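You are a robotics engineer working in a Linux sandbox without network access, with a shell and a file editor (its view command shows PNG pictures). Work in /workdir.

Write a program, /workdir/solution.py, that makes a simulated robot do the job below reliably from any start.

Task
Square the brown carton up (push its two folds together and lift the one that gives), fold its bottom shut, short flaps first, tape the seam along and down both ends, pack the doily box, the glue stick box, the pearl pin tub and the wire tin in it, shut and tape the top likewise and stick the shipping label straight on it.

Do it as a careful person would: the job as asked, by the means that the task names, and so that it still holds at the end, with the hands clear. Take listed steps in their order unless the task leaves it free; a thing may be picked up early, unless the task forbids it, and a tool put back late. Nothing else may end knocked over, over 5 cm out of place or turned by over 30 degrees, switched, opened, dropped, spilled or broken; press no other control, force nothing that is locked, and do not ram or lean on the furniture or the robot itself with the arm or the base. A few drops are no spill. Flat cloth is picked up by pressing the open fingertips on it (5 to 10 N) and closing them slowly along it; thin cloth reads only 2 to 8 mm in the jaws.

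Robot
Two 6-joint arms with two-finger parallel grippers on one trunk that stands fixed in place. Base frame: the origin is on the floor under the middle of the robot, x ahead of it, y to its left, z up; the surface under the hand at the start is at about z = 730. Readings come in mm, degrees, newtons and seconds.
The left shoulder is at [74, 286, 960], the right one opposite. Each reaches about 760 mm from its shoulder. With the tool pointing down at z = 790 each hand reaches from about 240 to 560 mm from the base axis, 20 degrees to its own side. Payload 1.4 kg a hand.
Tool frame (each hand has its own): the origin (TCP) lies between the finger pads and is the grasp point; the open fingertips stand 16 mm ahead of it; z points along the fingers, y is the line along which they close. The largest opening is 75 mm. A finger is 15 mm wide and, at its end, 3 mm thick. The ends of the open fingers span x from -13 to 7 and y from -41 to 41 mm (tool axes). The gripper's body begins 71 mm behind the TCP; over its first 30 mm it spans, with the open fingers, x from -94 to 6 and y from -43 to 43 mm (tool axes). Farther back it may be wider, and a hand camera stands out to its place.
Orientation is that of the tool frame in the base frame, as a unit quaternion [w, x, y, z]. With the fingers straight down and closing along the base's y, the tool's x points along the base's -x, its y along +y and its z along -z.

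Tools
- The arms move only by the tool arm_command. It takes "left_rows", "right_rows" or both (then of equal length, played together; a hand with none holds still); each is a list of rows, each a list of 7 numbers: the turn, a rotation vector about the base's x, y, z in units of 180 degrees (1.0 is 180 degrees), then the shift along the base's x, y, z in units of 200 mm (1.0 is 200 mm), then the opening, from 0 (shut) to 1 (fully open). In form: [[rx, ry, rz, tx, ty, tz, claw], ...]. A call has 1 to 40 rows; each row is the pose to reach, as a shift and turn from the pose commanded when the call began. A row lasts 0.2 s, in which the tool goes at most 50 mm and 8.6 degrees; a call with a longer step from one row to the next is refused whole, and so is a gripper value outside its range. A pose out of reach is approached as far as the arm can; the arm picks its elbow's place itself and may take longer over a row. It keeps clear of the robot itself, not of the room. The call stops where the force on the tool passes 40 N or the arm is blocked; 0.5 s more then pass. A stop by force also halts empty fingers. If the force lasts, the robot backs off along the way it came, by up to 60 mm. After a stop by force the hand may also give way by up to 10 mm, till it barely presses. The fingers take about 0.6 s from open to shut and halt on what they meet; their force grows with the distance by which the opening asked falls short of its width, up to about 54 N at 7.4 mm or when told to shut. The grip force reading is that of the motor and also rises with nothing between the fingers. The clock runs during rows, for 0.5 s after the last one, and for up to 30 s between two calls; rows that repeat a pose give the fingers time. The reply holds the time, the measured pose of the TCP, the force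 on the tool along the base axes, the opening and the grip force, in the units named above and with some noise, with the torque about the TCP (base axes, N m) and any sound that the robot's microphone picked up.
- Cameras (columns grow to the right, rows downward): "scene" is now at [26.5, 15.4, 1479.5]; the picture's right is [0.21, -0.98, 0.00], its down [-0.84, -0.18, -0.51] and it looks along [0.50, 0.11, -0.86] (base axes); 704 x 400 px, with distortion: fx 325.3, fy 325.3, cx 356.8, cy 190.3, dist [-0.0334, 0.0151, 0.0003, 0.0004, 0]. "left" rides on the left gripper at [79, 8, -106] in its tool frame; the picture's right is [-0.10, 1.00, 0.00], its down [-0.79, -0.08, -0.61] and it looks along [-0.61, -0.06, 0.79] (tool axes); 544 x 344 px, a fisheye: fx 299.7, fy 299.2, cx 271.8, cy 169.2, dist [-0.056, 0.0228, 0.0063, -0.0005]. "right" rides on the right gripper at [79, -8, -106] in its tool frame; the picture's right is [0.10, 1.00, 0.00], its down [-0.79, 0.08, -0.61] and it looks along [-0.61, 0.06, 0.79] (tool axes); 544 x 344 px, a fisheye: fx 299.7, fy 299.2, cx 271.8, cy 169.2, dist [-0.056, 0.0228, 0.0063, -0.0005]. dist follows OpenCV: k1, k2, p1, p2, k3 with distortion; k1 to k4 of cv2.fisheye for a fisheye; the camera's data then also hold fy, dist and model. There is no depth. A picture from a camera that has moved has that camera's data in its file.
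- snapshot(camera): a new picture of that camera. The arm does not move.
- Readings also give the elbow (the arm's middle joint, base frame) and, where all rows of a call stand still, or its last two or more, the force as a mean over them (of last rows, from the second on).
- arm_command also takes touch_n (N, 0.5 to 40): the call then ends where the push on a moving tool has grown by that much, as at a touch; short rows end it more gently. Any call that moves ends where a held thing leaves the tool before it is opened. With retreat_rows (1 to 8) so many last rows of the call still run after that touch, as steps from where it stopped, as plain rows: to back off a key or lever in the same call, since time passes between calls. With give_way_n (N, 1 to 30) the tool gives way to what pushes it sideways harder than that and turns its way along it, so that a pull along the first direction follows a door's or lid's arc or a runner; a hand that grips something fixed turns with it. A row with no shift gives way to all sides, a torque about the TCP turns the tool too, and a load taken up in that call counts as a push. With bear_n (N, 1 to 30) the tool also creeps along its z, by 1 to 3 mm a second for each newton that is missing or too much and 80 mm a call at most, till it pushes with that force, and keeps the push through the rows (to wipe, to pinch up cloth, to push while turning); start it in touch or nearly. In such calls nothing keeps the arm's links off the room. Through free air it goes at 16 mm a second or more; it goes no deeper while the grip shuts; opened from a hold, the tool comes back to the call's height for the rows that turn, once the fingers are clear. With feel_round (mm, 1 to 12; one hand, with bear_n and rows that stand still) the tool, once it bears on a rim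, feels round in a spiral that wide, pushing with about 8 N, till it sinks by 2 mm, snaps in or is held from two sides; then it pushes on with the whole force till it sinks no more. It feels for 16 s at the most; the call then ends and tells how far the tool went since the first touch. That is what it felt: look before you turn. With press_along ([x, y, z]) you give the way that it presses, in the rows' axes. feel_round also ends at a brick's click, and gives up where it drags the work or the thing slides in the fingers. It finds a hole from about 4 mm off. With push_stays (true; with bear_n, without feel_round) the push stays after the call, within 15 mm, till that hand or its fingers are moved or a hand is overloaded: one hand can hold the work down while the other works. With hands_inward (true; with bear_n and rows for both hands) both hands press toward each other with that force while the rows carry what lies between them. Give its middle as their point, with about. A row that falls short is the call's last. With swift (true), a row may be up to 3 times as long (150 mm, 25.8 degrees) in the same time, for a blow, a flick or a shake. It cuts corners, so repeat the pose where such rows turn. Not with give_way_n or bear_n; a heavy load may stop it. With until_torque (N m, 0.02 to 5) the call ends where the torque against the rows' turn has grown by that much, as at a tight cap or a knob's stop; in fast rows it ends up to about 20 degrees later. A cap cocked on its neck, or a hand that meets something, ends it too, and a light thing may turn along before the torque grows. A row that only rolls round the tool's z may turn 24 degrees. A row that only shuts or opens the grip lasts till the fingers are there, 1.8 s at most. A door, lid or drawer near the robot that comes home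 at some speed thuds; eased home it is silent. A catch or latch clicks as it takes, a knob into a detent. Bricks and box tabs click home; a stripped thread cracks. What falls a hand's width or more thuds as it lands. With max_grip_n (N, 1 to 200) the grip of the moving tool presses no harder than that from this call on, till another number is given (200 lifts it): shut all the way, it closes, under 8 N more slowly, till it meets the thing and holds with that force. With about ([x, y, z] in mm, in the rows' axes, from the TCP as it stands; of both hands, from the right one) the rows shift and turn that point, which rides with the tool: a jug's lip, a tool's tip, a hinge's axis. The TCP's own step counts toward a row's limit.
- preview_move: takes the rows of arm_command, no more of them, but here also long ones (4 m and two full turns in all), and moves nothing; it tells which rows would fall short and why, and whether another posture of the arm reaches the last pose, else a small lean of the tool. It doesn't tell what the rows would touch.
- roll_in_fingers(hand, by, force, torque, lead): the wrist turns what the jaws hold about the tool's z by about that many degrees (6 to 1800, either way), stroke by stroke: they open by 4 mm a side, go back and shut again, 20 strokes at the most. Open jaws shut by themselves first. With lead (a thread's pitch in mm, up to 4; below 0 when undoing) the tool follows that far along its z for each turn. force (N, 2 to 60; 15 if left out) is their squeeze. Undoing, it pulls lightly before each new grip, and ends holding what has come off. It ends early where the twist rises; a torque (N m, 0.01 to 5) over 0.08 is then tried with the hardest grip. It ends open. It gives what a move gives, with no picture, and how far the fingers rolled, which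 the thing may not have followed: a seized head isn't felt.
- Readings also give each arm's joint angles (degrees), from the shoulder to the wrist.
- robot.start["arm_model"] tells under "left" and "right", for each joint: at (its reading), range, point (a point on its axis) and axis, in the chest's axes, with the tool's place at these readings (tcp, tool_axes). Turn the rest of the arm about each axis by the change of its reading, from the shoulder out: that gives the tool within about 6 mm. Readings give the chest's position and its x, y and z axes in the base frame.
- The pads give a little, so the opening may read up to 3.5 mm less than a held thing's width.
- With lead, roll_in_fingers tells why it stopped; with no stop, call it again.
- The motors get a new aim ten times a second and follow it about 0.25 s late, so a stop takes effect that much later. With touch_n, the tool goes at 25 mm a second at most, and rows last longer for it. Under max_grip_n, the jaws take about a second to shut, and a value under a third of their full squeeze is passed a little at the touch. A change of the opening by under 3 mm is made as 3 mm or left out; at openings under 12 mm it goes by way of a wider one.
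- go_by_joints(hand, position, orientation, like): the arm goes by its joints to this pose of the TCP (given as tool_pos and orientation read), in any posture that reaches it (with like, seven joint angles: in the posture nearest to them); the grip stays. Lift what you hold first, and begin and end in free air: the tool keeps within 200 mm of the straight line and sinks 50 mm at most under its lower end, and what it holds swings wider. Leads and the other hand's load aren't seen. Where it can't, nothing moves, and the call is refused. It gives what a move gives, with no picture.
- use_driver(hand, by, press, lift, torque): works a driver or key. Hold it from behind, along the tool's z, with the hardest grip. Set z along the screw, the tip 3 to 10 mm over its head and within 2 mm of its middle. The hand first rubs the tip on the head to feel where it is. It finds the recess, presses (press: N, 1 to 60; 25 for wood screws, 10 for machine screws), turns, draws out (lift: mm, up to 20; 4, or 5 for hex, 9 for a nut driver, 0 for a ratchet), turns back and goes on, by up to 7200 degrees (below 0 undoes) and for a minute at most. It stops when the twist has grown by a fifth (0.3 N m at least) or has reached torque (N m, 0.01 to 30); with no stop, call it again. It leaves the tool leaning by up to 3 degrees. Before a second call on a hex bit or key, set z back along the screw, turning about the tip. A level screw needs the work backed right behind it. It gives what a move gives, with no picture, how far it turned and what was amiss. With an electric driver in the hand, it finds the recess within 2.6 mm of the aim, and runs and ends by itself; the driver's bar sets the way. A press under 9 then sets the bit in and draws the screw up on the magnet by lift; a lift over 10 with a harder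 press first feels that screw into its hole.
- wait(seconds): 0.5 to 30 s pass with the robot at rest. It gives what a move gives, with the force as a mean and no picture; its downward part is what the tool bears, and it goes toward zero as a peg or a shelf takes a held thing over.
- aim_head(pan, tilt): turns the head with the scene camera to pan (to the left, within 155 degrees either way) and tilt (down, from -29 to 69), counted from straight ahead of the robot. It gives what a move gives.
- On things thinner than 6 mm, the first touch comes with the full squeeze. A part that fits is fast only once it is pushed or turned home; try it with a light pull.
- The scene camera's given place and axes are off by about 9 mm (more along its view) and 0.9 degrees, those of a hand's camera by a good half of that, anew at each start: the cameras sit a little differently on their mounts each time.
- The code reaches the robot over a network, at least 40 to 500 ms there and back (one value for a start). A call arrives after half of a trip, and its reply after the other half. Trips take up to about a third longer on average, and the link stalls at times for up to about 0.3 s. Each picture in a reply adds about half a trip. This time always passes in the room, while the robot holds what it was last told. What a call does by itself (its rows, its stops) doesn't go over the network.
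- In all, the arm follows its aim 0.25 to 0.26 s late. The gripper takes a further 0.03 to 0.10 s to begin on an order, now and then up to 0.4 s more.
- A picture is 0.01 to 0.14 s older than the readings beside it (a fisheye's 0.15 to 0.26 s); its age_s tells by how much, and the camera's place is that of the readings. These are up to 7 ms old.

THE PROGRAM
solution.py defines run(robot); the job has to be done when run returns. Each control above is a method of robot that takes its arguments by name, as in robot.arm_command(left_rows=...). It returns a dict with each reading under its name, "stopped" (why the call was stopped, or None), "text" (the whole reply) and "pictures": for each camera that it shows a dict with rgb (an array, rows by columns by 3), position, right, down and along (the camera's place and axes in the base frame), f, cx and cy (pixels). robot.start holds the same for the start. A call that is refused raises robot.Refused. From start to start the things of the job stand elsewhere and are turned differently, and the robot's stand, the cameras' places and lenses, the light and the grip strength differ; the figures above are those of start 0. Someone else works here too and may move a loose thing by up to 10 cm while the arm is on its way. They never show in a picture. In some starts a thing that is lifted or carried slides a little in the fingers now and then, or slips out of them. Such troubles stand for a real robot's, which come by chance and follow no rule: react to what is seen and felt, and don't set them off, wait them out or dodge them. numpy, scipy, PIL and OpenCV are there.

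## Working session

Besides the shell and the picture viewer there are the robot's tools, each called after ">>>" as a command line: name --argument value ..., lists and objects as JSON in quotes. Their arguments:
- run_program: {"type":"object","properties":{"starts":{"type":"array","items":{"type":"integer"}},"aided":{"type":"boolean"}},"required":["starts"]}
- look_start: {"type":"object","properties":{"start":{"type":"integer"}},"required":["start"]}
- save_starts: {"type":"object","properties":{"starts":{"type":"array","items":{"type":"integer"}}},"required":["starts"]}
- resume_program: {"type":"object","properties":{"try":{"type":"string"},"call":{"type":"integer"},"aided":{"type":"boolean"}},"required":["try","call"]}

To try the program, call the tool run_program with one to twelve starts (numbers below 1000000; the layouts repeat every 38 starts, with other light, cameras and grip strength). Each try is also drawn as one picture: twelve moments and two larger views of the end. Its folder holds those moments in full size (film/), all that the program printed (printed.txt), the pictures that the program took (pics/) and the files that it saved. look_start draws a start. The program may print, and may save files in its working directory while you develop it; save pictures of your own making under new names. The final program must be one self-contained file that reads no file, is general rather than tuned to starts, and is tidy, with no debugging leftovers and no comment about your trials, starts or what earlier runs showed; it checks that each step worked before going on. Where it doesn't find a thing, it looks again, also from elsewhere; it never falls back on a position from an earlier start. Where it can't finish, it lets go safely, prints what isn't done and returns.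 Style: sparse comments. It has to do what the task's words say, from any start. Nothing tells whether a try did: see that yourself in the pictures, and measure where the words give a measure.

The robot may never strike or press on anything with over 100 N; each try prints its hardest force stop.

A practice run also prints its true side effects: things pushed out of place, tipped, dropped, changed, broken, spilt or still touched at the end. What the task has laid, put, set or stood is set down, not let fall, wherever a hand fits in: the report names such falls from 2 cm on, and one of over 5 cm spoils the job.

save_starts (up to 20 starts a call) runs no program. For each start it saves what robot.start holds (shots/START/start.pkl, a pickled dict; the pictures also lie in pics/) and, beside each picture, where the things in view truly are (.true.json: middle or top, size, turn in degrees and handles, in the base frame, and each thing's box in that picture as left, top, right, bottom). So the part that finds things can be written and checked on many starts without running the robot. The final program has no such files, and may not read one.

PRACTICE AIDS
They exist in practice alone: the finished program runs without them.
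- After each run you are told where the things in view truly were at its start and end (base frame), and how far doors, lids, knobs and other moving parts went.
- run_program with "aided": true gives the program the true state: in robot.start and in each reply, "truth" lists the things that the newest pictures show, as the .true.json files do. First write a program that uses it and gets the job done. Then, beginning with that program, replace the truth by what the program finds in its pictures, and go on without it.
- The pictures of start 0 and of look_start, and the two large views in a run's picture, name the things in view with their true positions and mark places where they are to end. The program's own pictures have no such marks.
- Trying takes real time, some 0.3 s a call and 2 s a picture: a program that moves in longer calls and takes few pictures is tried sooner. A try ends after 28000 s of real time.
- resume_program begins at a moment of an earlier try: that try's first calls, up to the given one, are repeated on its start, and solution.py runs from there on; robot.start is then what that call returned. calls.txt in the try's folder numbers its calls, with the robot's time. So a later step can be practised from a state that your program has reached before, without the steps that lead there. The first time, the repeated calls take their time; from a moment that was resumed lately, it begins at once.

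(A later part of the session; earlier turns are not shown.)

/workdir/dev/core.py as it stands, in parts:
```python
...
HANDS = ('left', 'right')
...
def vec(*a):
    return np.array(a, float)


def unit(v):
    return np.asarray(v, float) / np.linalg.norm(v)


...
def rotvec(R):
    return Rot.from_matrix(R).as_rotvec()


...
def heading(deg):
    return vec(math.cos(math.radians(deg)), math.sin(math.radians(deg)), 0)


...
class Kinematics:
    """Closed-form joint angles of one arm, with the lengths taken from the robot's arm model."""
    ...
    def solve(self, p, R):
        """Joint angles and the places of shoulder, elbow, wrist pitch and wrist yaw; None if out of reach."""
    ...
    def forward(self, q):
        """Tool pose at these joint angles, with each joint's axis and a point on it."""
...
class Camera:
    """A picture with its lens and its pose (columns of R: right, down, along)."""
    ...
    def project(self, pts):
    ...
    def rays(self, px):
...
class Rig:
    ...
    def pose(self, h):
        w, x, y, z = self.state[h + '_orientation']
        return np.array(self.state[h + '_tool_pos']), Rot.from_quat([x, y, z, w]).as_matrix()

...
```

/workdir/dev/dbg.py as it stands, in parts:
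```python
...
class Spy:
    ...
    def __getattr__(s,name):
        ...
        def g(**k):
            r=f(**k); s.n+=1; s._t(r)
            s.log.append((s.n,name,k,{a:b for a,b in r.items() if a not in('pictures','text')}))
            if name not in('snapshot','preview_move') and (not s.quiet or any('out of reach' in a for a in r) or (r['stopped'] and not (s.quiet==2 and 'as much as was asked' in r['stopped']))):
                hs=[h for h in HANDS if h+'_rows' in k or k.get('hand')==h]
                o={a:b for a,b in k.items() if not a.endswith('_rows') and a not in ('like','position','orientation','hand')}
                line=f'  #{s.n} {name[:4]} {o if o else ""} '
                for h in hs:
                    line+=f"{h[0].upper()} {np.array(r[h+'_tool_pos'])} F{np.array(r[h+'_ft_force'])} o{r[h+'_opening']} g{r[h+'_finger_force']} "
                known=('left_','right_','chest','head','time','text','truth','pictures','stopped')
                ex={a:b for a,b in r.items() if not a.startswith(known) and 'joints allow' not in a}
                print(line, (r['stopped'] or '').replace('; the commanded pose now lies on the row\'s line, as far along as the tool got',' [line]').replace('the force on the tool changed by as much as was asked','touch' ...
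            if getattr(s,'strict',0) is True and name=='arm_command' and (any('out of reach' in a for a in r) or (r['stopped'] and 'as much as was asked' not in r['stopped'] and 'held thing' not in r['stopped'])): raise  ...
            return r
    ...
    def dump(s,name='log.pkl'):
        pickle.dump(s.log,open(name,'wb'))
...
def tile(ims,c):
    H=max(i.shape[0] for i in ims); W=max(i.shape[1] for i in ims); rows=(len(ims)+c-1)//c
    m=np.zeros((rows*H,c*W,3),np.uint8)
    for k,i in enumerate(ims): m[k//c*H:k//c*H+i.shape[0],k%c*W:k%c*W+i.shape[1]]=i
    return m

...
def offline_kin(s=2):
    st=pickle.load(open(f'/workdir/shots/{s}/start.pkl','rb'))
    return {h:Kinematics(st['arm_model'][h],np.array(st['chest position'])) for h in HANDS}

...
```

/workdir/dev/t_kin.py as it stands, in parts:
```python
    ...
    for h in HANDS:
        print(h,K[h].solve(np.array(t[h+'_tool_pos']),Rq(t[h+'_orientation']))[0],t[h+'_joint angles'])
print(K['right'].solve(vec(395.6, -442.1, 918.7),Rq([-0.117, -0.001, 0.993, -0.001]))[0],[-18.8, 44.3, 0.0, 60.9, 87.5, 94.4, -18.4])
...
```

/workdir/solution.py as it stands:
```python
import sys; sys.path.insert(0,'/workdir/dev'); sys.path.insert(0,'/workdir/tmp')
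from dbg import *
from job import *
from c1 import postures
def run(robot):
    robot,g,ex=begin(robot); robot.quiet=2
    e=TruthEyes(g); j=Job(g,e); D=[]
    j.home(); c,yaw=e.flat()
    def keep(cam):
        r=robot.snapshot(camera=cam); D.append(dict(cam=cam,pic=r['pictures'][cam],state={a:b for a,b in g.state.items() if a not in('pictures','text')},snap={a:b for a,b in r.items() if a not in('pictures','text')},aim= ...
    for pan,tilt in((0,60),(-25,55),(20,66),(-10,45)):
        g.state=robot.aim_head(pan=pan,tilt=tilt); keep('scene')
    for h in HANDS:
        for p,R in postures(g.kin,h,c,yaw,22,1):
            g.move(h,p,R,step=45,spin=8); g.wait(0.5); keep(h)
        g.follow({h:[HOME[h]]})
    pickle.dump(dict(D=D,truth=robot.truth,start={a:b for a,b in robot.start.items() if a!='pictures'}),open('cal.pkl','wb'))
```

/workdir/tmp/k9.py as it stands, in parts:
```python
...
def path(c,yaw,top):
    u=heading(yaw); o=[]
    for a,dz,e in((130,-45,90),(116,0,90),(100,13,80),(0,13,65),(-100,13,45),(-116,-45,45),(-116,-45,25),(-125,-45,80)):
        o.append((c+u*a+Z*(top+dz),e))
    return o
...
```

View /workdir/tmp/a.png

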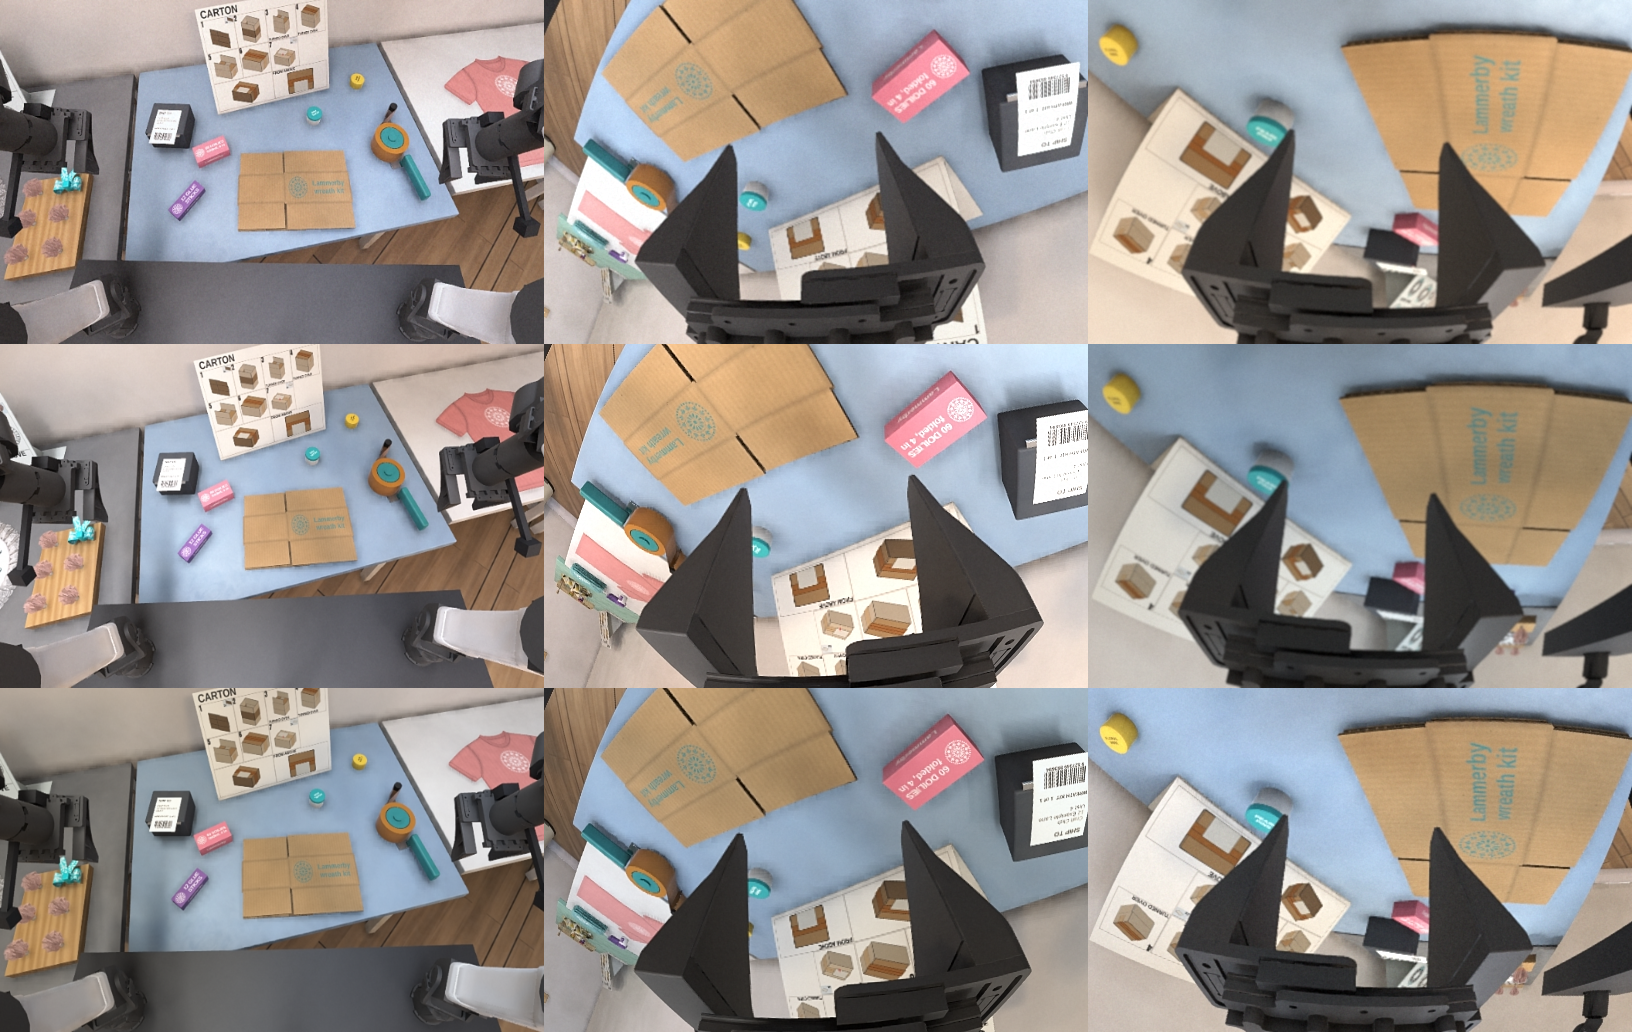

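```bash
cd /workdir; cat > dev/vision.py <<'E'
from core import *

LENGTH, WIDTH, HEIGHT, FLAP, BOARD = 200.0, 140.0, 91.0, 70.5, 3.5
SHORT_HEIGHT = 84.0


def axes(yaw):
    return heading(yaw), heading(yaw + 90)


def tilted(a, b, deg):
    return a * math.cos(math.radians(deg)) + b * math.sin(math.radians(deg))


def carton(centre, R, skew=90.0, upper=(0, 0, 0, 0), lower=(0, 0, 0, 0)):
    """The panels as (middle, half sides). R: length, width, tube axis; flaps: left, right, near, far."""
    u, v, w = R.T
    side = tilted(u, v, skew)
    out = tilted(u, v, skew - 90)
    walls = ((-u * LENGTH / 2, -out, side, WIDTH, SHORT_HEIGHT, 3.3), (u * LENGTH / 2, out, side, WIDTH, SHORT_HEIGHT, 3.3),
             (-side * WIDTH / 2, -v, u, LENGTH, HEIGHT, 0), (side * WIDTH / 2, v, u, LENGTH, HEIGHT, 0))
    panels = []
    for k, (at, normal, along, length, height, slot) in enumerate(walls):
        middle = centre + at + normal * BOARD / 2
        panels.append([middle, along * length / 2, w * (height / 2 + 2.5), normal * BOARD / 2])
        for end, angles in ((w, upper), (-w, lower)):
            d = tilted(end, -normal, angles[k])
            panels.append([middle + end * height / 2 + d * (FLAP + 2.5) / 2, along * (length / 2 - slot),
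                           d * (FLAP - 2.5) / 2, tilted(normal, end, angles[k]) * BOARD / 2])
    return np.array(panels)


def lying(c, yaw, skew):
    """The tube on its front wall, whose middle is at c."""
    u, v = axes(yaw)
    return carton(c + Z * BOARD + tilted(u, Z, skew) * WIDTH / 2, np.column_stack([u, Z, -v]), skew)


def chroma(rgb):
    level = np.log(np.asarray(rgb, np.float32) + 6)
    return np.stack([level[..., 0] - level[..., 1], level[..., 2] - level[..., 1]], -1)


def hits(solids, origin, rays):
    """Distance along each ray to each box (inf for a miss)."""
    inverse = np.linalg.inv(solids[:, 1:])
    o = np.einsum('kj,kji->ki', origin - solids[:, 0], inverse)
    d = np.einsum('nj,kji->nki', rays, inverse) + 1e-12
    a, b = (-1 - o) / d, (1 - o) / d
    enter, leave = np.minimum(a, b).max(2), np.maximum(a, b).min(2)
    return np.where((enter < leave) & (enter > 0), enter, np.inf)


def outline(cam, solids, spacing):
    """Points on the outline of the boxes: their box, place on it, pixel and outward normal."""
    index, local, along = [], [], []
    for k, solid in enumerate(solids):
        for axis in range(3):
            count = int(2 * np.linalg.norm(solid[1 + axis]) / spacing)
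            for a, b in ((-1, -1), (-1, 1), (1, -1), (1, 1)):
                for t in (np.arange(count) + 0.5) / max(count, 1) * 2 - 1:
                    index.append(k)
                    local.append([1, *np.roll([t, a, b], axis)])
                    along.append(unit(solid[1 + axis]))
    index, local = np.array(index), np.array(local)
    pts = np.einsum('ni,nij->nj', local, solids[index])
    px = cam.project(pts)
    tangent = cam.project(pts + np.array(along)) - px
    normal = tangent[:, ::-1] * [1, -1] / (np.linalg.norm(tangent, axis=1)[:, None] + 1e-9)
    size = vec(*cam.rgb.shape[1::-1])
    seen = ((pts - cam.p) @ cam.R[:, 2] > 30) & (px > 4).all(1) & (px < size - 5).all(1)
    index, local, px, normal = index[seen], local[seen], px[seen], normal[seen]
    if not len(px):
        return index, local, px, normal
    free = {s: np.all([np.isinf(hits(solids, cam.p, cam.rays(px + normal * s * d))).all(1) for d in (0.05, 3)], 0) for s in (1, -1)}
    keep = free[1] ^ free[-1]
    return index[keep], local[keep], px[keep], (normal * np.where(free[1], 1, -1)[:, None])[keep]


def find_edges(cam, px, normal, reach):
    """How far along each normal the thing's colour gives way to the table's, and whether it does."""
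    d = np.arange(-reach - 4, reach + 4.01, 0.5)
    at = (px[:, None] + normal[:, None] * d[:, None]).astype(np.float32)
    f = cv2.remap(cam.warmth, at[..., 0], at[..., 1], cv2.INTER_LINEAR, borderValue=0.5)
    total = np.cumsum(np.clip(f, -0.1, 1.1), 1)
    n = f.shape[1] - 16
    inside, outside = (total[:, 5:5 + n] - total[:, 0:n]) / 5, (total[:, 15:15 + n] - total[:, 10:10 + n]) / 5
    score = np.where((inside > 0.72) & (outside < 0.25), inside - outside + 1 - 0.3 * np.abs(d[8:-8]) / reach, 0)
    best = score.argmax(1)
    rows = np.arange(len(px))
    window = f[rows[:, None], best[:, None] + np.arange(1, 16)]
    hi, lo = inside[rows, best][:, None], outside[rows, best][:, None]
    share = np.clip((window - lo) / np.maximum(hi - lo, 0.1), 0, 1)
    return d[best + 8] + (share.sum(1) - 7.5) * 0.5, score[rows, best] > 0


def fit(cams, model, x, prior, reaches=(24, 12, 6, 3, 3), spacing=8.0):
    """model(x) gives the boxes and each camera's pose; prior(x) further residuals. Returns x and the share of good edges."""
    x = np.array(x, float)

    def place(x):
        solids, poses = model(x)
        for cam, (p, R) in zip(cams, poses):
            cam.p, cam.R = p, R
        return solids

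    for reach in reaches:
        solids, marks, count = place(x), [], 0
        for cam in cams:
            index, local, px, normal = outline(cam, solids, spacing)
            count += len(px)
            if len(px):
                d, ok = find_edges(cam, px, normal, reach)
                marks.append((cam, index[ok], local[ok], (px + normal * d[:, None])[ok], normal[ok]))

        def residual(x):
            solids = place(x)
            return np.concatenate([((cam.project(np.einsum('ni,nij->nj', local, solids[index])) - px) * normal).sum(1)
                                   for cam, index, local, px, normal in marks] + [prior(x)])

        r = residual(x)
        n = len(r) - len(prior(x))
        J = np.column_stack([(residual(x + 0.01 * e) - r) / 0.01 for e in np.eye(len(x))])
        step = np.zeros(len(x))
        for scale in np.geomspace(reach, max(0.6, reach / 6), 6):
            w = np.ones(len(r))
            w[:n] = 0.25 / (1 + ((r + J @ step)[:n] / scale) ** 2) ** 2
            step = -np.linalg.solve(J.T @ (J * w[:, None]) + 1e-9 * np.eye(len(x)), J.T @ (r * w))
        x += step
    r = residual(x)[:n]
    fit.last = marks, r, np.linalg.inv(J.T @ (J * w[:, None]) + 1e-9 * np.eye(len(x)))
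    return x, np.sum(np.abs(r) < 1.5) / max(count, 1)
E
cat > tmp/c2.py <<'E'
import sys; sys.path.insert(0,'/workdir/dev')
from dbg import *
from vision import *
def prep(cam):
    ch=chroma(cam.rgb); w=ch[...,0]-ch[...,1]
    lo=np.median(w[(w<-0.1)&(cam.rgb.sum(2)>200)]) if ((w<-0.1)&(cam.rgb.sum(2)>200)).sum()>2000 else np.percentile(w,10)
    cam.warmth=((w-lo)/0.92).astype(np.float32); return cam
def draw(cam,solids):
    im=cv2.resize(np.ascontiguousarray(cam.rgb[...,::-1]),None,fx=2,fy=2,interpolation=cv2.INTER_CUBIC)
    for q in outline(cam,solids,6)[2]: cv2.circle(im,(int(q[0]*2+1),int(q[1]*2+1)),1,(0,0,255),-1)
    return im
if __name__=='__main__':
  import time
  out={}; ims=[]
  for s in (2,40,78):
    d=pickle.load(open(f'/workdir/runs/046_start{s}/cal.pkl','rb')); S=lying(vec(386,0,730),-88,2.3); t0=time.time()
    for k,e in enumerate(d['D']):
        cam=prep(Camera(e['pic'])); p0,R0=cam.p.copy(),cam.R.copy()
        model=lambda x:(S,[(p0+x[:3],Rot.from_rotvec(np.radians(x[3:])).as_matrix()@R0)])
        x,q=fit([cam],model,np.zeros(6),lambda x:x/[20,20,20,3,3,3],reaches=(40,24,12,6,3,3))
        e['true']=cam.p.copy(),cam.R.copy(); e['q']=q; e['cov']=fit.last[2]
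        if s==2: print(s,k,e['cam'],x,round(q,2),np.round(np.median(np.abs(fit.last[1])),2),np.round(np.median(fit.last[1]),2),np.sqrt(np.diag(fit.last[2])))
        if k in(6,30): ims.append(draw(cam,S))
    out[s]=d; print(time.time()-t0)
  cv2.imwrite('/workdir/tmp/a.png',tile(ims[:4],2)); pickle.dump(out,open('/workdir/tmp/cal.pkl','wb'))
E
python3 tmp/c2.py
```

```text
2 0 scene [-1.5  0.1 12.3 -1.2 -0.1  0.5] 0.77 0.15 -0.0 [10.5 15.9  9.3  1.   0.9  0.6]
2 1 scene [-4.2  1.5 12.7 -1.1  0.4  0.2] 0.75 0.13 0.02 [10.7 15.9  9.1  1.   0.9  0.6]
2 2 scene [ 1.   0.7 10.2 -1.1 -0.5  0.6] 0.87 0.12 0.0 [ 9.4 15.4  9.3  0.9  0.8  0.5]
2 3 scene [-3.3  0.9 14.  -1.3  0.3  0. ] 0.79 0.13 0.0 [10.8 16.   8.8  1.   0.9  0.5]
2 4 left [ 5.3  4.2  2.4 -1.1 -1.   0.7] 0.21 0.18 -0.04 [15.7 10.5 17.9  1.9  2.2  0.6]
2 5 left [-18.   -5.2   1.9  -3.7  -0.9   0.7] 0.85 0.11 0.01 [ 3.8 10.6  7.1  0.7  1.1  0.6]
2 6 left [ 0.4 12.   2.5 -2.9 -1.2  0.6] 0.59 0.11 0.02 [12.6  3.8  4.8  0.7  1.9  0.5]
2 7 left [-2.  13.9 14.9 -2.3 -1.1  0.4] 0.62 0.1 0.03 [8.6 4.1 8.7 0.5 1.5 0.5]
2 8 left [-4.  11.4  7.6 -3.5 -0.9  0.6] 0.29 0.07 0.0 [7.9 3.1 5.9 0.5 1.7 0.4]
2 9 left [-15.1  -1.6  12.   -2.5  -0.8   0.8] 0.43 0.17 0.03 [2.  7.1 4.5 1.  0.7 0.5]
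2 10 left [-1.8 16.3  1.8 -2.1 -3.   0.5] 0.58 0.14 -0.0 [3.9 1.5 2.  0.4 0.5 0.4]
2 11 left [-22.7  -0.8  13.4  -3.7  -0.9  -0. ] 0.7 0.09 0.02 [1.3 4.7 2.5 0.5 0.4 0.5]
2 12 left [-9.2 -4.   6.8 -3.  -1.5  0.6] 0.75 0.09 -0.01 [5.8 7.4 3.1 0.7 1.  0.4]
2 13 left [-10.3   7.    5.1  -3.2  -2.3   0.9] 0.45 0.18 -0.05 [6.7 5.  5.  0.9 1.2 0.5]
2 14 left [-3.1 12.6 -7.5 -2.7 -2.7  0.6] 0.37 0.34 -0.07 [7.5 2.  2.8 0.4 1.3 0.5]
2 15 left [-5.4  9.7 12.1 -2.8 -0.7  1. ] 0.51 0.11 -0.0 [6.3 3.  5.6 0.5 1.2 0.3]
2 16 left [ 3.4 18.4  4.  -2.  -1.1  0.2] 0.45 0.15 0.02 [8.5 3.  4.  0.6 1.1 0.8]
2 17 left [ 3.6 16.8 -1.7 -1.7 -2.4 -0. ] 0.78 0.14 -0.01 [4.2 1.9 3.9 0.4 0.8 0.5]
2 18 left [-12.7   3.4   4.2  -2.8  -0.7   1. ] 0.7 0.16 0.05 [3.1 4.7 3.  0.6 0.6 0.3]
2 19 left [-5.3  3.6  8.6 -3.5  0.3  1.1] 0.62 0.07 0.0 [4.  6.  4.6 0.8 0.9 0.7]
2 20 left [-4.3  5.2 12.7 -2.5 -0.8  1.1] 0.43 0.14 0.02 [10.5  5.5  9.5  0.9  1.9  0.9]
2 21 left [-4.2 10.2  0.4 -2.9 -2.8  0.8] 0.61 0.16 -0.03 [5.4 1.4 2.7 0.5 0.9 0.3]
2 22 left [-13.    1.2  11.4  -3.3  -1.1   0.7] 0.68 0.13 0.01 [5.3 5.7 9.6 0.7 1.2 0.7]
2 23 left [-2.9 14.4  1.7 -2.6 -3.2  1. ] 0.64 0.14 -0.01 [6.2 1.8 3.2 0.4 0.9 0.3]
2 24 left [ 1.  13.4  5.3 -1.3 -2.3  0.2] 0.76 0.1 0.01 [4.1 2.7 5.5 0.4 0.9 0.6]
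2 25 left [-20.6   5.1  17.6  -3.3  -1.1  -0. ] 0.69 0.1 0.03 [2.8 5.1 5.2 0.6 0.7 0.4]
2 26 right [  3.9 -10.7   2.2  -1.    0.6   1.1] 0.73 0.09 -0.0 [2.8 2.8 4.8 0.5 0.6 0.3]
2 27 right [ 0.5 -5.5 -0.1 -1.4  0.6  0.8] 0.73 0.11 0.02 [1.4 2.2 4.5 0.5 0.4 0.3]
2 28 right [ 5.6 -9.1  8.7 -1.4 -0.2  1.3] 0.66 0.09 -0.01 [1.4 4.4 2.3 0.7 0.4 0.2]
2 29 right [ 9.5 -8.4 13.5 -1.8  0.3  0.9] 0.69 0.18 -0.05 [5.5 6.1 6.6 0.7 1.3 0.5]
2 30 right [ 3.9 -4.9  4.8 -1.3  1.6  0.1] 0.79 0.12 -0.02 [3.  0.8 1.6 0.2 0.6 0.2]
2 31 right [  8.2 -10.1  13.3  -1.9   0.2   1. ] 0.73 0.09 -0.03 [3.1 5.4 5.6 0.6 0.9 0.5]
2 32 right [ -0.8 -11.7  -0.9  -1.7   0.4   0.6] 0.72 0.11 0.02 [4.8 8.4 3.3 0.9 0.8 0.7]
2 33 right [ 3.1 -8.3  2.8 -2.  -0.2  0.5] 0.72 0.11 0.0 [2.4 3.6 2.3 0.5 0.4 0.4]
2 34 right [ 1.2 -9.1  1.  -1.5  0.8  0.3] 0.73 0.11 -0.03 [2.4 3.2 3.2 0.5 0.5 0.2]
2 35 right [ 1.8 -9.8  0.7 -1.1  0.6  0.9] 0.72 0.11 -0.01 [1.5 2.3 5.3 0.5 0.6 0.3]
2 36 right [-2.7 -2.7 -6.4 -2.9  0.2 -0.4] 0.73 0.05 -0.0 [4.5 4.8 1.1 0.6 0.8 0.3]
2 37 right [ 6.5 -7.4 11.3 -1.7 -0.2  1.1] 0.72 0.11 -0.01 [1.3 3.4 2.4 0.5 0.3 0.3]
2 38 right [ 1.1 -4.6  4.3 -1.5 -0.2  0.4] 0.43 0.13 -0.03 [10.7  5.3  8.3  0.8  1.8  0.5]
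2 39 right [-0.9 -6.  -0.9 -2.6 -0.2  0.4] 0.51 0.13 0.05 [3.7 3.3 5.4 0.6 0.9 0.5]
2 40 right [ 0.9 -3.5  5.  -1.4  0.8  0.2] 0.64 0.12 0.02 [7.5 3.4 5.3 0.6 1.3 0.3]
2 41 right [ 2.5 -6.1  5.2 -1.2  1.1  0.3] 0.74 0.11 -0.02 [5.2 2.3 2.2 0.4 1.  0.3]
2 42 right [ 7.8 -6.7  4.8 -1.4  1.2  0.6] 0.74 0.09 0.02 [3.9 1.8 1.9 0.3 0.7 0.3]
2 43 right [  1.3 -11.6   2.2  -1.3   0.6   1.3] 0.62 0.12 -0.02 [7.4 8.6 2.7 1.1 1.3 0.7]
2 44 right [ 2.7 -3.5  4.8 -1.2 -0.2  0.9] 0.68 0.11 -0.01 [5.8 2.6 2.9 0.5 1.1 0.3]
2 45 right [ 4.4 -8.2  8.5 -1.5  0.3  1.2] 0.75 0.15 -0.04 [3.7 4.1 4.1 0.5 0.8 0.3]
2 46 right [ 4.4 -6.6  3.6 -1.6  0.7  0.6] 0.84 0.11 0.02 [3.1 2.3 4.4 0.4 0.6 0.3]
2 47 right [ 3.1 -6.9  0.7 -1.3  0.7  0.2] 0.82 0.17 0.01 [1.9 1.6 4.5 0.2 0.8 0.2]
6.7487804889678955
6.69431209564209
6.526013612747192
```

View /workdir/tmp/a.png

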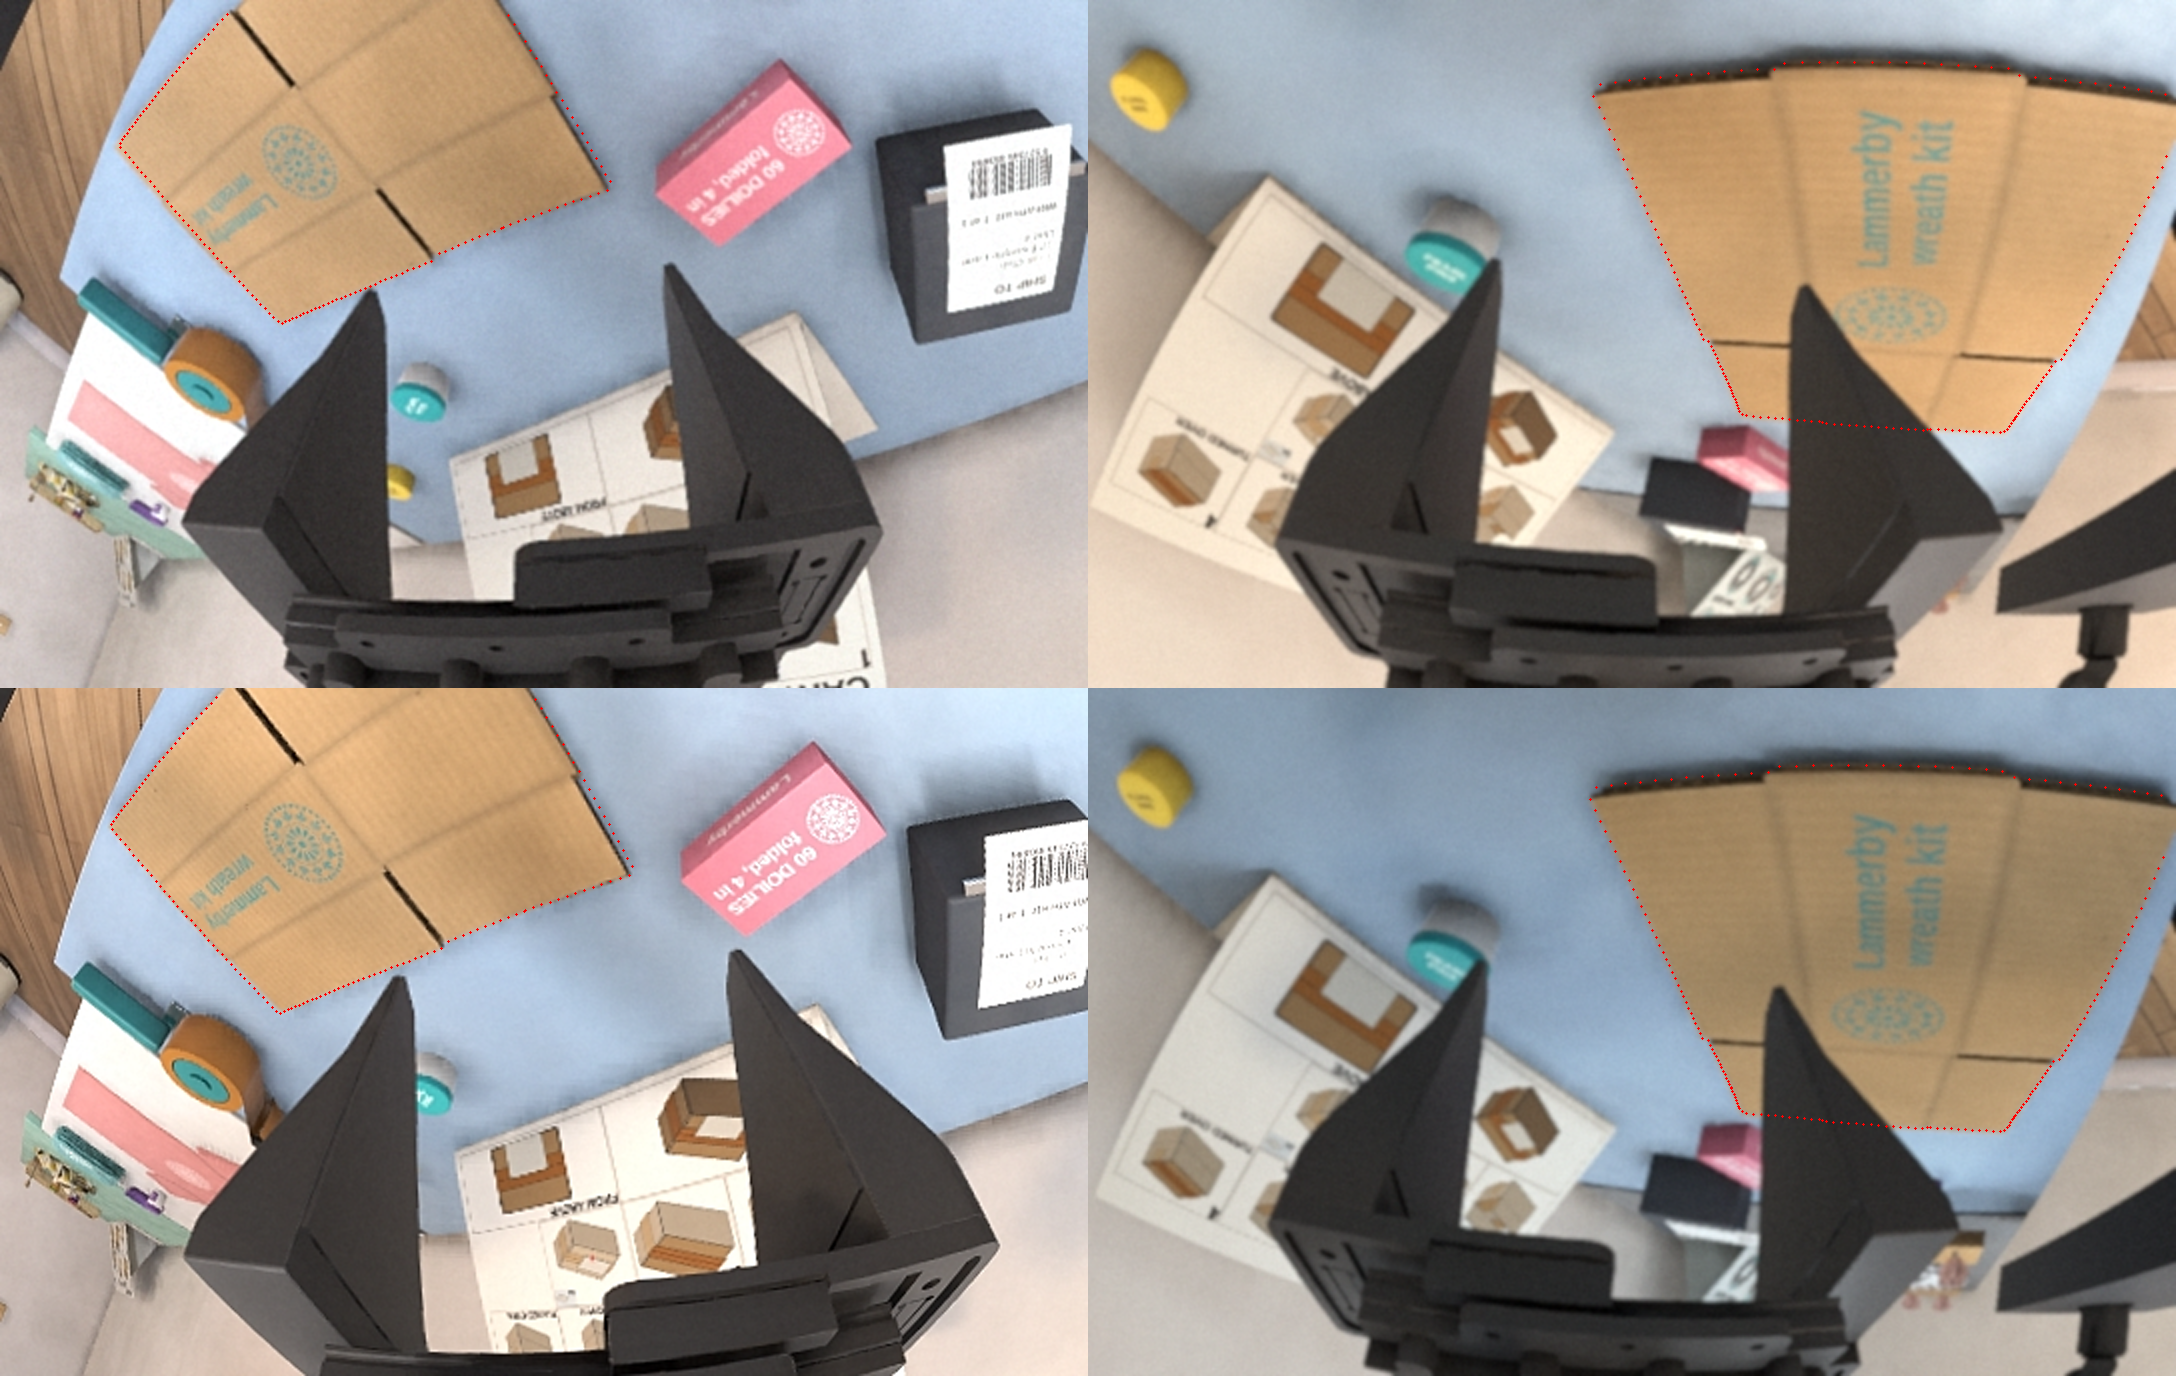

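```bash
cd /workdir; cat > tmp/c3.py <<'E'
import sys; sys.path.insert(0,'/workdir/dev'); sys.path.insert(0,'/workdir/tmp')
from dbg import *
import vision
from vision import *
from c2 import prep
out=pickle.load(open('/workdir/tmp/cal.pkl','rb'))
def shaped(g):
    S=lying(vec(386,0,730),-88,2.3+g[0])
    for k in range(12):
        long=k>=6; flap=k%3>0
        a=np.linalg.norm(S[k,1]); S[k,1]*=(a+(g[1] if long and flap else g[2] if flap else g[3]))/a
        if flap:
            d=unit(S[k,2]); e=g[4] if long else g[5]; S[k,0]+=d*e/2; S[k,2]+=d*e/2
        else:
            a=np.linalg.norm(S[k,2]); S[k,2]*=(a+g[6])/a
    return S
for s in (2,40,78):
  for which in ('left','right'):
    E=[e for e in out[s]['D'] if e['cam']==which and e['q']>0.55][:12]
    cams=[prep(Camera(e['pic'])) for e in E]
    def model(x):
        return shaped(x[:7]),[(e['true'][0]+y[:3],Rot.from_rotvec(np.radians(y[3:])).as_matrix()@e['true'][1]) for e,y in zip(E,x[7:].reshape(-1,6))]
    sig=np.r_[[1,3,3,3,0.3,3,3],np.tile([20,20,20,3,3,3],len(E))]
    x,q=fit(cams,model,np.zeros(len(sig)),lambda x:x/sig,reaches=(4,3,3))
    print(s,which,x[:7],np.sqrt(np.diag(fit.last[2]))[:7],round(q,2),np.median(np.abs(fit.last[1])).round(3))
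E
time python3 tmp/c3.py
```

```text
2 left [-0.1 -2.6  0.7  1.2  0.  -0.1 -0. ] [0.4 0.9 1.2 1.  0.3 0.6 3. ] 0.72 0.084
2 right [-0.3 -2.9  0.4  0.7  0.  -0.2  0. ] [0.3 0.7 0.7 0.7 0.3 0.6 3. ] 0.78 0.076
40 left [-0.1 -3.1  0.3  0.8  0.  -0.2 -0. ] [0.4 0.7 0.9 0.7 0.3 0.6 3. ] 0.86 0.086
40 right [-0.3 -2.7  0.5  0.7  0.  -0.2  0. ] [0.3 0.7 0.7 0.7 0.3 0.6 3. ] 0.82 0.091
78 left [-0.2 -3.   0.4  0.8  0.  -0.1 -0. ] [0.4 0.7 0.7 0.7 0.3 0.6 3. ] 0.77 0.095
78 right [-0.2 -3.1  0.3  0.5  0.  -0.1  0. ] [0.3 0.6 0.7 0.6 0.3 0.6 3. ] 0.8 0.062
real	0m6.505s
user	0m8.507s
sys	0m0.048s
```

```bash
cd /workdir; python3 - <<'E'
s=open('dev/vision.py').read()
s=s.replace("""    walls = ((-u * LENGTH / 2, -out, side, WIDTH, SHORT_HEIGHT, 3.3), (u * LENGTH / 2, out, side, WIDTH, SHORT_HEIGHT, 3.3),
             (-side * WIDTH / 2, -v, u, LENGTH, HEIGHT, 0), (side * WIDTH / 2, v, u, LENGTH, HEIGHT, 0))""","""    walls = ((-u * LENGTH / 2, -out, side, WIDTH, SHORT_HEIGHT), (u * LENGTH / 2, out, side, WIDTH, SHORT_HEIGHT),
             (-side * WIDTH / 2, -v, u, LENGTH, HEIGHT), (side * WIDTH / 2, v, u, LENGTH, HEIGHT))""")
s=s.replace("length, height, slot) in","length, height) in").replace("along * length / 2, w *","along * (length / 2 + 0.7), w *").replace("(length / 2 - slot)","(length / 2 - 2.8)")
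open('dev/vision.py','w').write(s)
E
sed -i 's/-88,2.3)/-88,2.1)/; s/if s==2: print/if 0: print/' tmp/c2.py; python3 tmp/c2.py
cat > tmp/c4.py <<'E'
import sys; sys.path.insert(0,'/workdir/dev'); sys.path.insert(0,'/workdir/tmp')
from dbg import *
from scipy.optimize import least_squares
np.set_printoptions(precision=2)
out=pickle.load(open('/workdir/tmp/cal.pkl','rb'))
def loads(K,q):
    p,R,ax,pt=K.forward(q)
    hand=p+R@vec(-25,0,-95)
    masses=[(1.0,(pt[1]+pt[2])/2,2),(1.0,(pt[2]+pt[3])/2,3),(0.6,pt[3],3),(0.4,pt[4],4),(0.8,hand,6)]
    t=np.zeros(6)
    for m,c,n in masses: t[:n]+=(np.cross(ax,c-pt)@(-Z)*m*9.81/1000)[:n]
    return t
def data(s,h):
    d=out[s]; K=Kinematics(d['start']['arm_model'][h],np.array(d['start']['chest position'])); D=[]; prev=None
    for e in d['D']:
        if e['cam']!=h: continue
        st=e['state']; w,x,y,z=st[h+'_orientation']; p,R=np.array(st[h+'_tool_pos']),Rot.from_quat([x,y,z,w]).as_matrix()
        q=K.solve(p,R)[0]; cam=Camera(e['pic']); qa=K.solve(*e['aim'][h])[0]
        info=np.linalg.inv(e['cov'])-np.diag(1/np.array([20,20,20,3,3,3.])**2); w_,V=np.linalg.eigh(info)
        D.append(dict(q=q,qa=qa,jq=np.delete(st[h+'_joint angles'],2),dir=np.sign(q-prev) if prev is not None else np.zeros(6),tau=loads(K,q),p=p,R=R,mount=(R.T@(cam.p-p),R.T@cam.R),true=e['true'],L=(V*np.sqrt(np.maximum(w_,0))).T,qual=e['q'])); prev=q
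    return K,[e for e in D if e['qual']>0.4]
def predict(K,e,off,mt,flex,back,play):
    p,R=K.forward(e['q']+off+flex*e['tau']+back*e['dir']+play*np.tanh(e['tau']/0.05))[:2]
    return p,R,p+R@(e['mount'][0]+mt[:3]),R@Rot.from_rotvec(np.radians(mt[3:])).as_matrix()@e['mount'][1]
def err(K,e,*a):
    _,_,p,R=predict(K,e,*a); return np.r_[p-e['true'][0],np.degrees(rotvec(R@e['true'][1].T))]
if __name__=='__main__':
  for s in out:
    for h in HANDS:
        K,D=data(s,h)
        if s==2: print('tau',np.array([e['tau'] for e in D]).std(0),np.array([e['tau'] for e in D]).mean(0),'q-jq',np.array([e['q']-e['jq'] for e in D]).std(0))
        for name,mask in (('off',[1,1,0,0,0]),('flex',[1,1,1,0,0]),('back',[1,1,1,1,0]),('play',[1,1,1,1,1])):
            sig=np.r_[[2]*6,[4,4,4,.5,.5,.5],[1,1,1,3,3,3],[1]*6,[1]*6]*np.repeat(np.array(mask)+1e-4,6)
            f=lambda x:np.r_[np.concatenate([e['L']@err(K,e,*x.reshape(5,6)) for e in D]),x/sig]
            r=least_squares(f,np.zeros(30),x_scale=sig); X_=r.x.reshape(5,6)
            print(s,h[0],name,len(D),'chi',np.sqrt(np.mean(r.fun[:-30]**2)).round(2),*X_[:sum(mask)])
E
python3 tmp/c4.py
```

```text
6.503451585769653
6.458052635192871
6.643218278884888
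tau [0.   2.1  0.36 0.32 0.18 0.04] [ 0.    8.03  5.51  0.16  0.1  -0.02] q-jq [0.04 0.04 0.07 0.09 0.04 0.06]
2 l off 21 chi 3.69 [ 0.42  1.08 -1.27 -1.97 -1.58  0.68] [ 16.67   6.8  -11.38   0.06  -0.97  -0.28]
2 l flex 21 chi 2.33 [ 0.43 -4.35  0.97 -4.94 -1.66  0.91] [11.02  7.61 -8.89  0.05 -0.02 -0.32] [-0.    0.24  0.41  0.22  1.77  3.28]
2 l back 21 chi 2.07 [ 0.63 -4.44  0.24 -4.46 -1.27  1.06] [ 9.71  8.18 -8.84  0.35 -0.13 -0.34] [-0.    0.27  0.48  0.16  1.45  4.87] [ 0.16  0.01  0.2   0.2  -0.13  0.15]
2 l play 21 chi 1.98 [ 0.59 -3.65  0.54 -4.76 -1.26  1.01] [ 9.5   8.07 -9.65  0.39  0.08 -0.34] [0.   0.27 0.44 0.54 0.51 8.19] [ 0.14 -0.01  0.19  0.18 -0.08  0.11] [-0.   -0.91  0.14 -0.15  0.23 -0.43]
tau [0.   2.06 0.49 0.39 0.22 0.06] [ 0.    7.39  5.36  0.05  0.04 -0.  ] q-jq [0.03 0.05 0.05 0.07 0.06 0.05]
2 r off 22 chi 2.64 [ 0.1   0.23 -0.28  1.25  1.89 -0.76] [-2.82 -6.21 -4.33 -0.77  0.06  0.31]
2 r flex 22 chi 1.7 [ 0.14  0.72 -0.78  2.29  1.82 -0.68] [-0.09 -5.46  0.38 -0.52 -0.26  0.23] [-0.   -0.03 -0.12  0.9   0.34  1.13]
2 r back 22 chi 1.41 [ 0.16  1.09 -1.45  2.33  1.78 -0.71] [ 1.49 -5.53  0.01 -0.47 -0.45  0.22] [ 0.   -0.03 -0.05  0.78  0.29  0.9 ] [-0.18 -0.05 -0.01 -0.02 -0.   -0.13]
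2 r play 22 chi 1.38 [ 0.14  0.89 -1.31  2.25  1.79 -0.72] [ 1.43 -5.36 -0.31 -0.46 -0.44  0.22] [ 0.   -0.03 -0.    0.83  0.43 -1.3 ] [-0.19 -0.06 -0.02 -0.03 -0.01 -0.17] [-0.    0.22 -0.33 -0.07 -0.06  0.18]
40 l off 22 chi 3.86 [ 0.69  0.96 -1.11 -2.11 -1.37  1.93] [ 7.06 -5.13  4.18 -0.16 -0.96  0.4 ]
40 l flex 22 chi 2.49 [ 0.56 -4.12  1.06 -4.85 -1.56  1.91] [ 1.95 -5.45  6.01 -0.24 -0.02  0.19] [-0.    0.23  0.36  0.23  1.52  2.6 ]
40 l back 22 chi 2.29 [ 0.58 -4.15  1.35 -4.56 -1.47  1.86] [ 0.84 -5.44  6.35 -0.13 -0.07  0.16] [-0.    0.23  0.3   0.19  1.44  3.68] [ 0.12  0.06  0.1   0.08 -0.09  0.16]
40 l play 22 chi 2.08 [ 0.58 -3.33  1.26 -4.74 -1.42  1.87] [ 0.8  -5.34  5.16 -0.07  0.18  0.17] [ 0.    0.24  0.25  0.52 -0.18  7.52] [0.12 0.04 0.11 0.09 0.   0.13] [-0.   -0.83  0.32 -0.11  0.39 -0.46]
40 r off 22 chi 2.66 [-0.03  0.16 -0.25  1.21  1.9  -0.57] [ 3.32 -0.9  -8.28 -0.05  0.42 -0.13]
40 r flex 22 chi 1.76 [ 0.01  0.81 -0.63  2.14  1.85 -0.6 ] [ 5.68 -0.06 -4.53  0.16  0.14 -0.11] [-0.   -0.04 -0.13  0.83  0.12  1.08]
40 r back 22 chi 1.47 [ 0.06  1.19 -1.23  2.03  1.82 -0.65] [ 6.65  0.09 -5.58  0.24 -0.01 -0.08] [ 0.   -0.04 -0.04  0.65 -0.13  0.59] [-0.19 -0.03  0.01 -0.01 -0.03 -0.09]
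40 r play 22 chi 1.43 [ 0.04  0.95 -1.15  1.96  1.82 -0.67] [ 6.57  0.2  -5.76  0.24  0.01 -0.08] [-0.   -0.04  0.01  0.75 -0.18 -2.68] [-0.19 -0.04 -0.   -0.02 -0.02 -0.13] [-0.    0.24 -0.29 -0.09  0.01  0.27]
78 l off 20 chi 3.54 [ 0.59  1.42 -1.56 -2.01 -1.5   1.59] [10.7  -3.18  1.46  0.08 -1.48  0.04]
78 l flex 20 chi 2.32 [ 0.5  -3.73  0.62 -4.63 -1.62  1.65] [ 5.36 -2.52  4.37  0.09 -0.55 -0.07] [-0.    0.23  0.36  0.28  1.68  2.34]
78 l back 20 chi 2.04 [ 0.64 -3.83  0.13 -4.12 -1.28  1.77] [ 4.3  -2.39  4.81  0.31 -0.66 -0.08] [0.   0.24 0.39 0.28 1.28 3.44] [ 0.12  0.04  0.18  0.14 -0.17  0.09]
78 l play 20 chi 1.95 [ 0.61 -3.17  0.43 -4.4  -1.26  1.75] [ 4.08 -2.38  4.1   0.34 -0.47 -0.07] [-0.    0.25  0.35  0.58  0.31  7.35] [ 0.1   0.03  0.17  0.12 -0.11  0.05] [-0.   -0.79  0.11 -0.12  0.24 -0.46]
78 r off 22 chi 2.73 [ 0.05  0.16 -0.04  0.99  1.8  -0.31] [-2.28 -1.76 -7.67 -0.41 -0.05  0.08]
78 r flex 22 chi 1.79 [ 0.1   0.64 -0.57  2.08  1.77 -0.31] [ 0.24 -1.02 -2.92 -0.2  -0.35  0.07] [-0.   -0.03 -0.12  0.9   0.34  0.73]
78 r back 22 chi 1.46 [ 0.12  1.03 -1.22  2.13  1.76 -0.31] [ 1.66 -1.13 -3.46 -0.17 -0.53  0.04] [-0.   -0.03 -0.05  0.74  0.16  0.23] [-0.18 -0.08 -0.04 -0.04 -0.04 -0.13]
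78 r play 22 chi 1.44 [ 0.11  0.81 -1.07  2.09  1.75 -0.33] [ 1.59 -1.1  -3.57 -0.18 -0.52  0.04] [ 0.   -0.03 -0.02  0.81  0.06 -2.62] [-0.18 -0.09 -0.05 -0.05 -0.03 -0.16] [ 0.    0.2  -0.27 -0.06  0.03  0.24]
```

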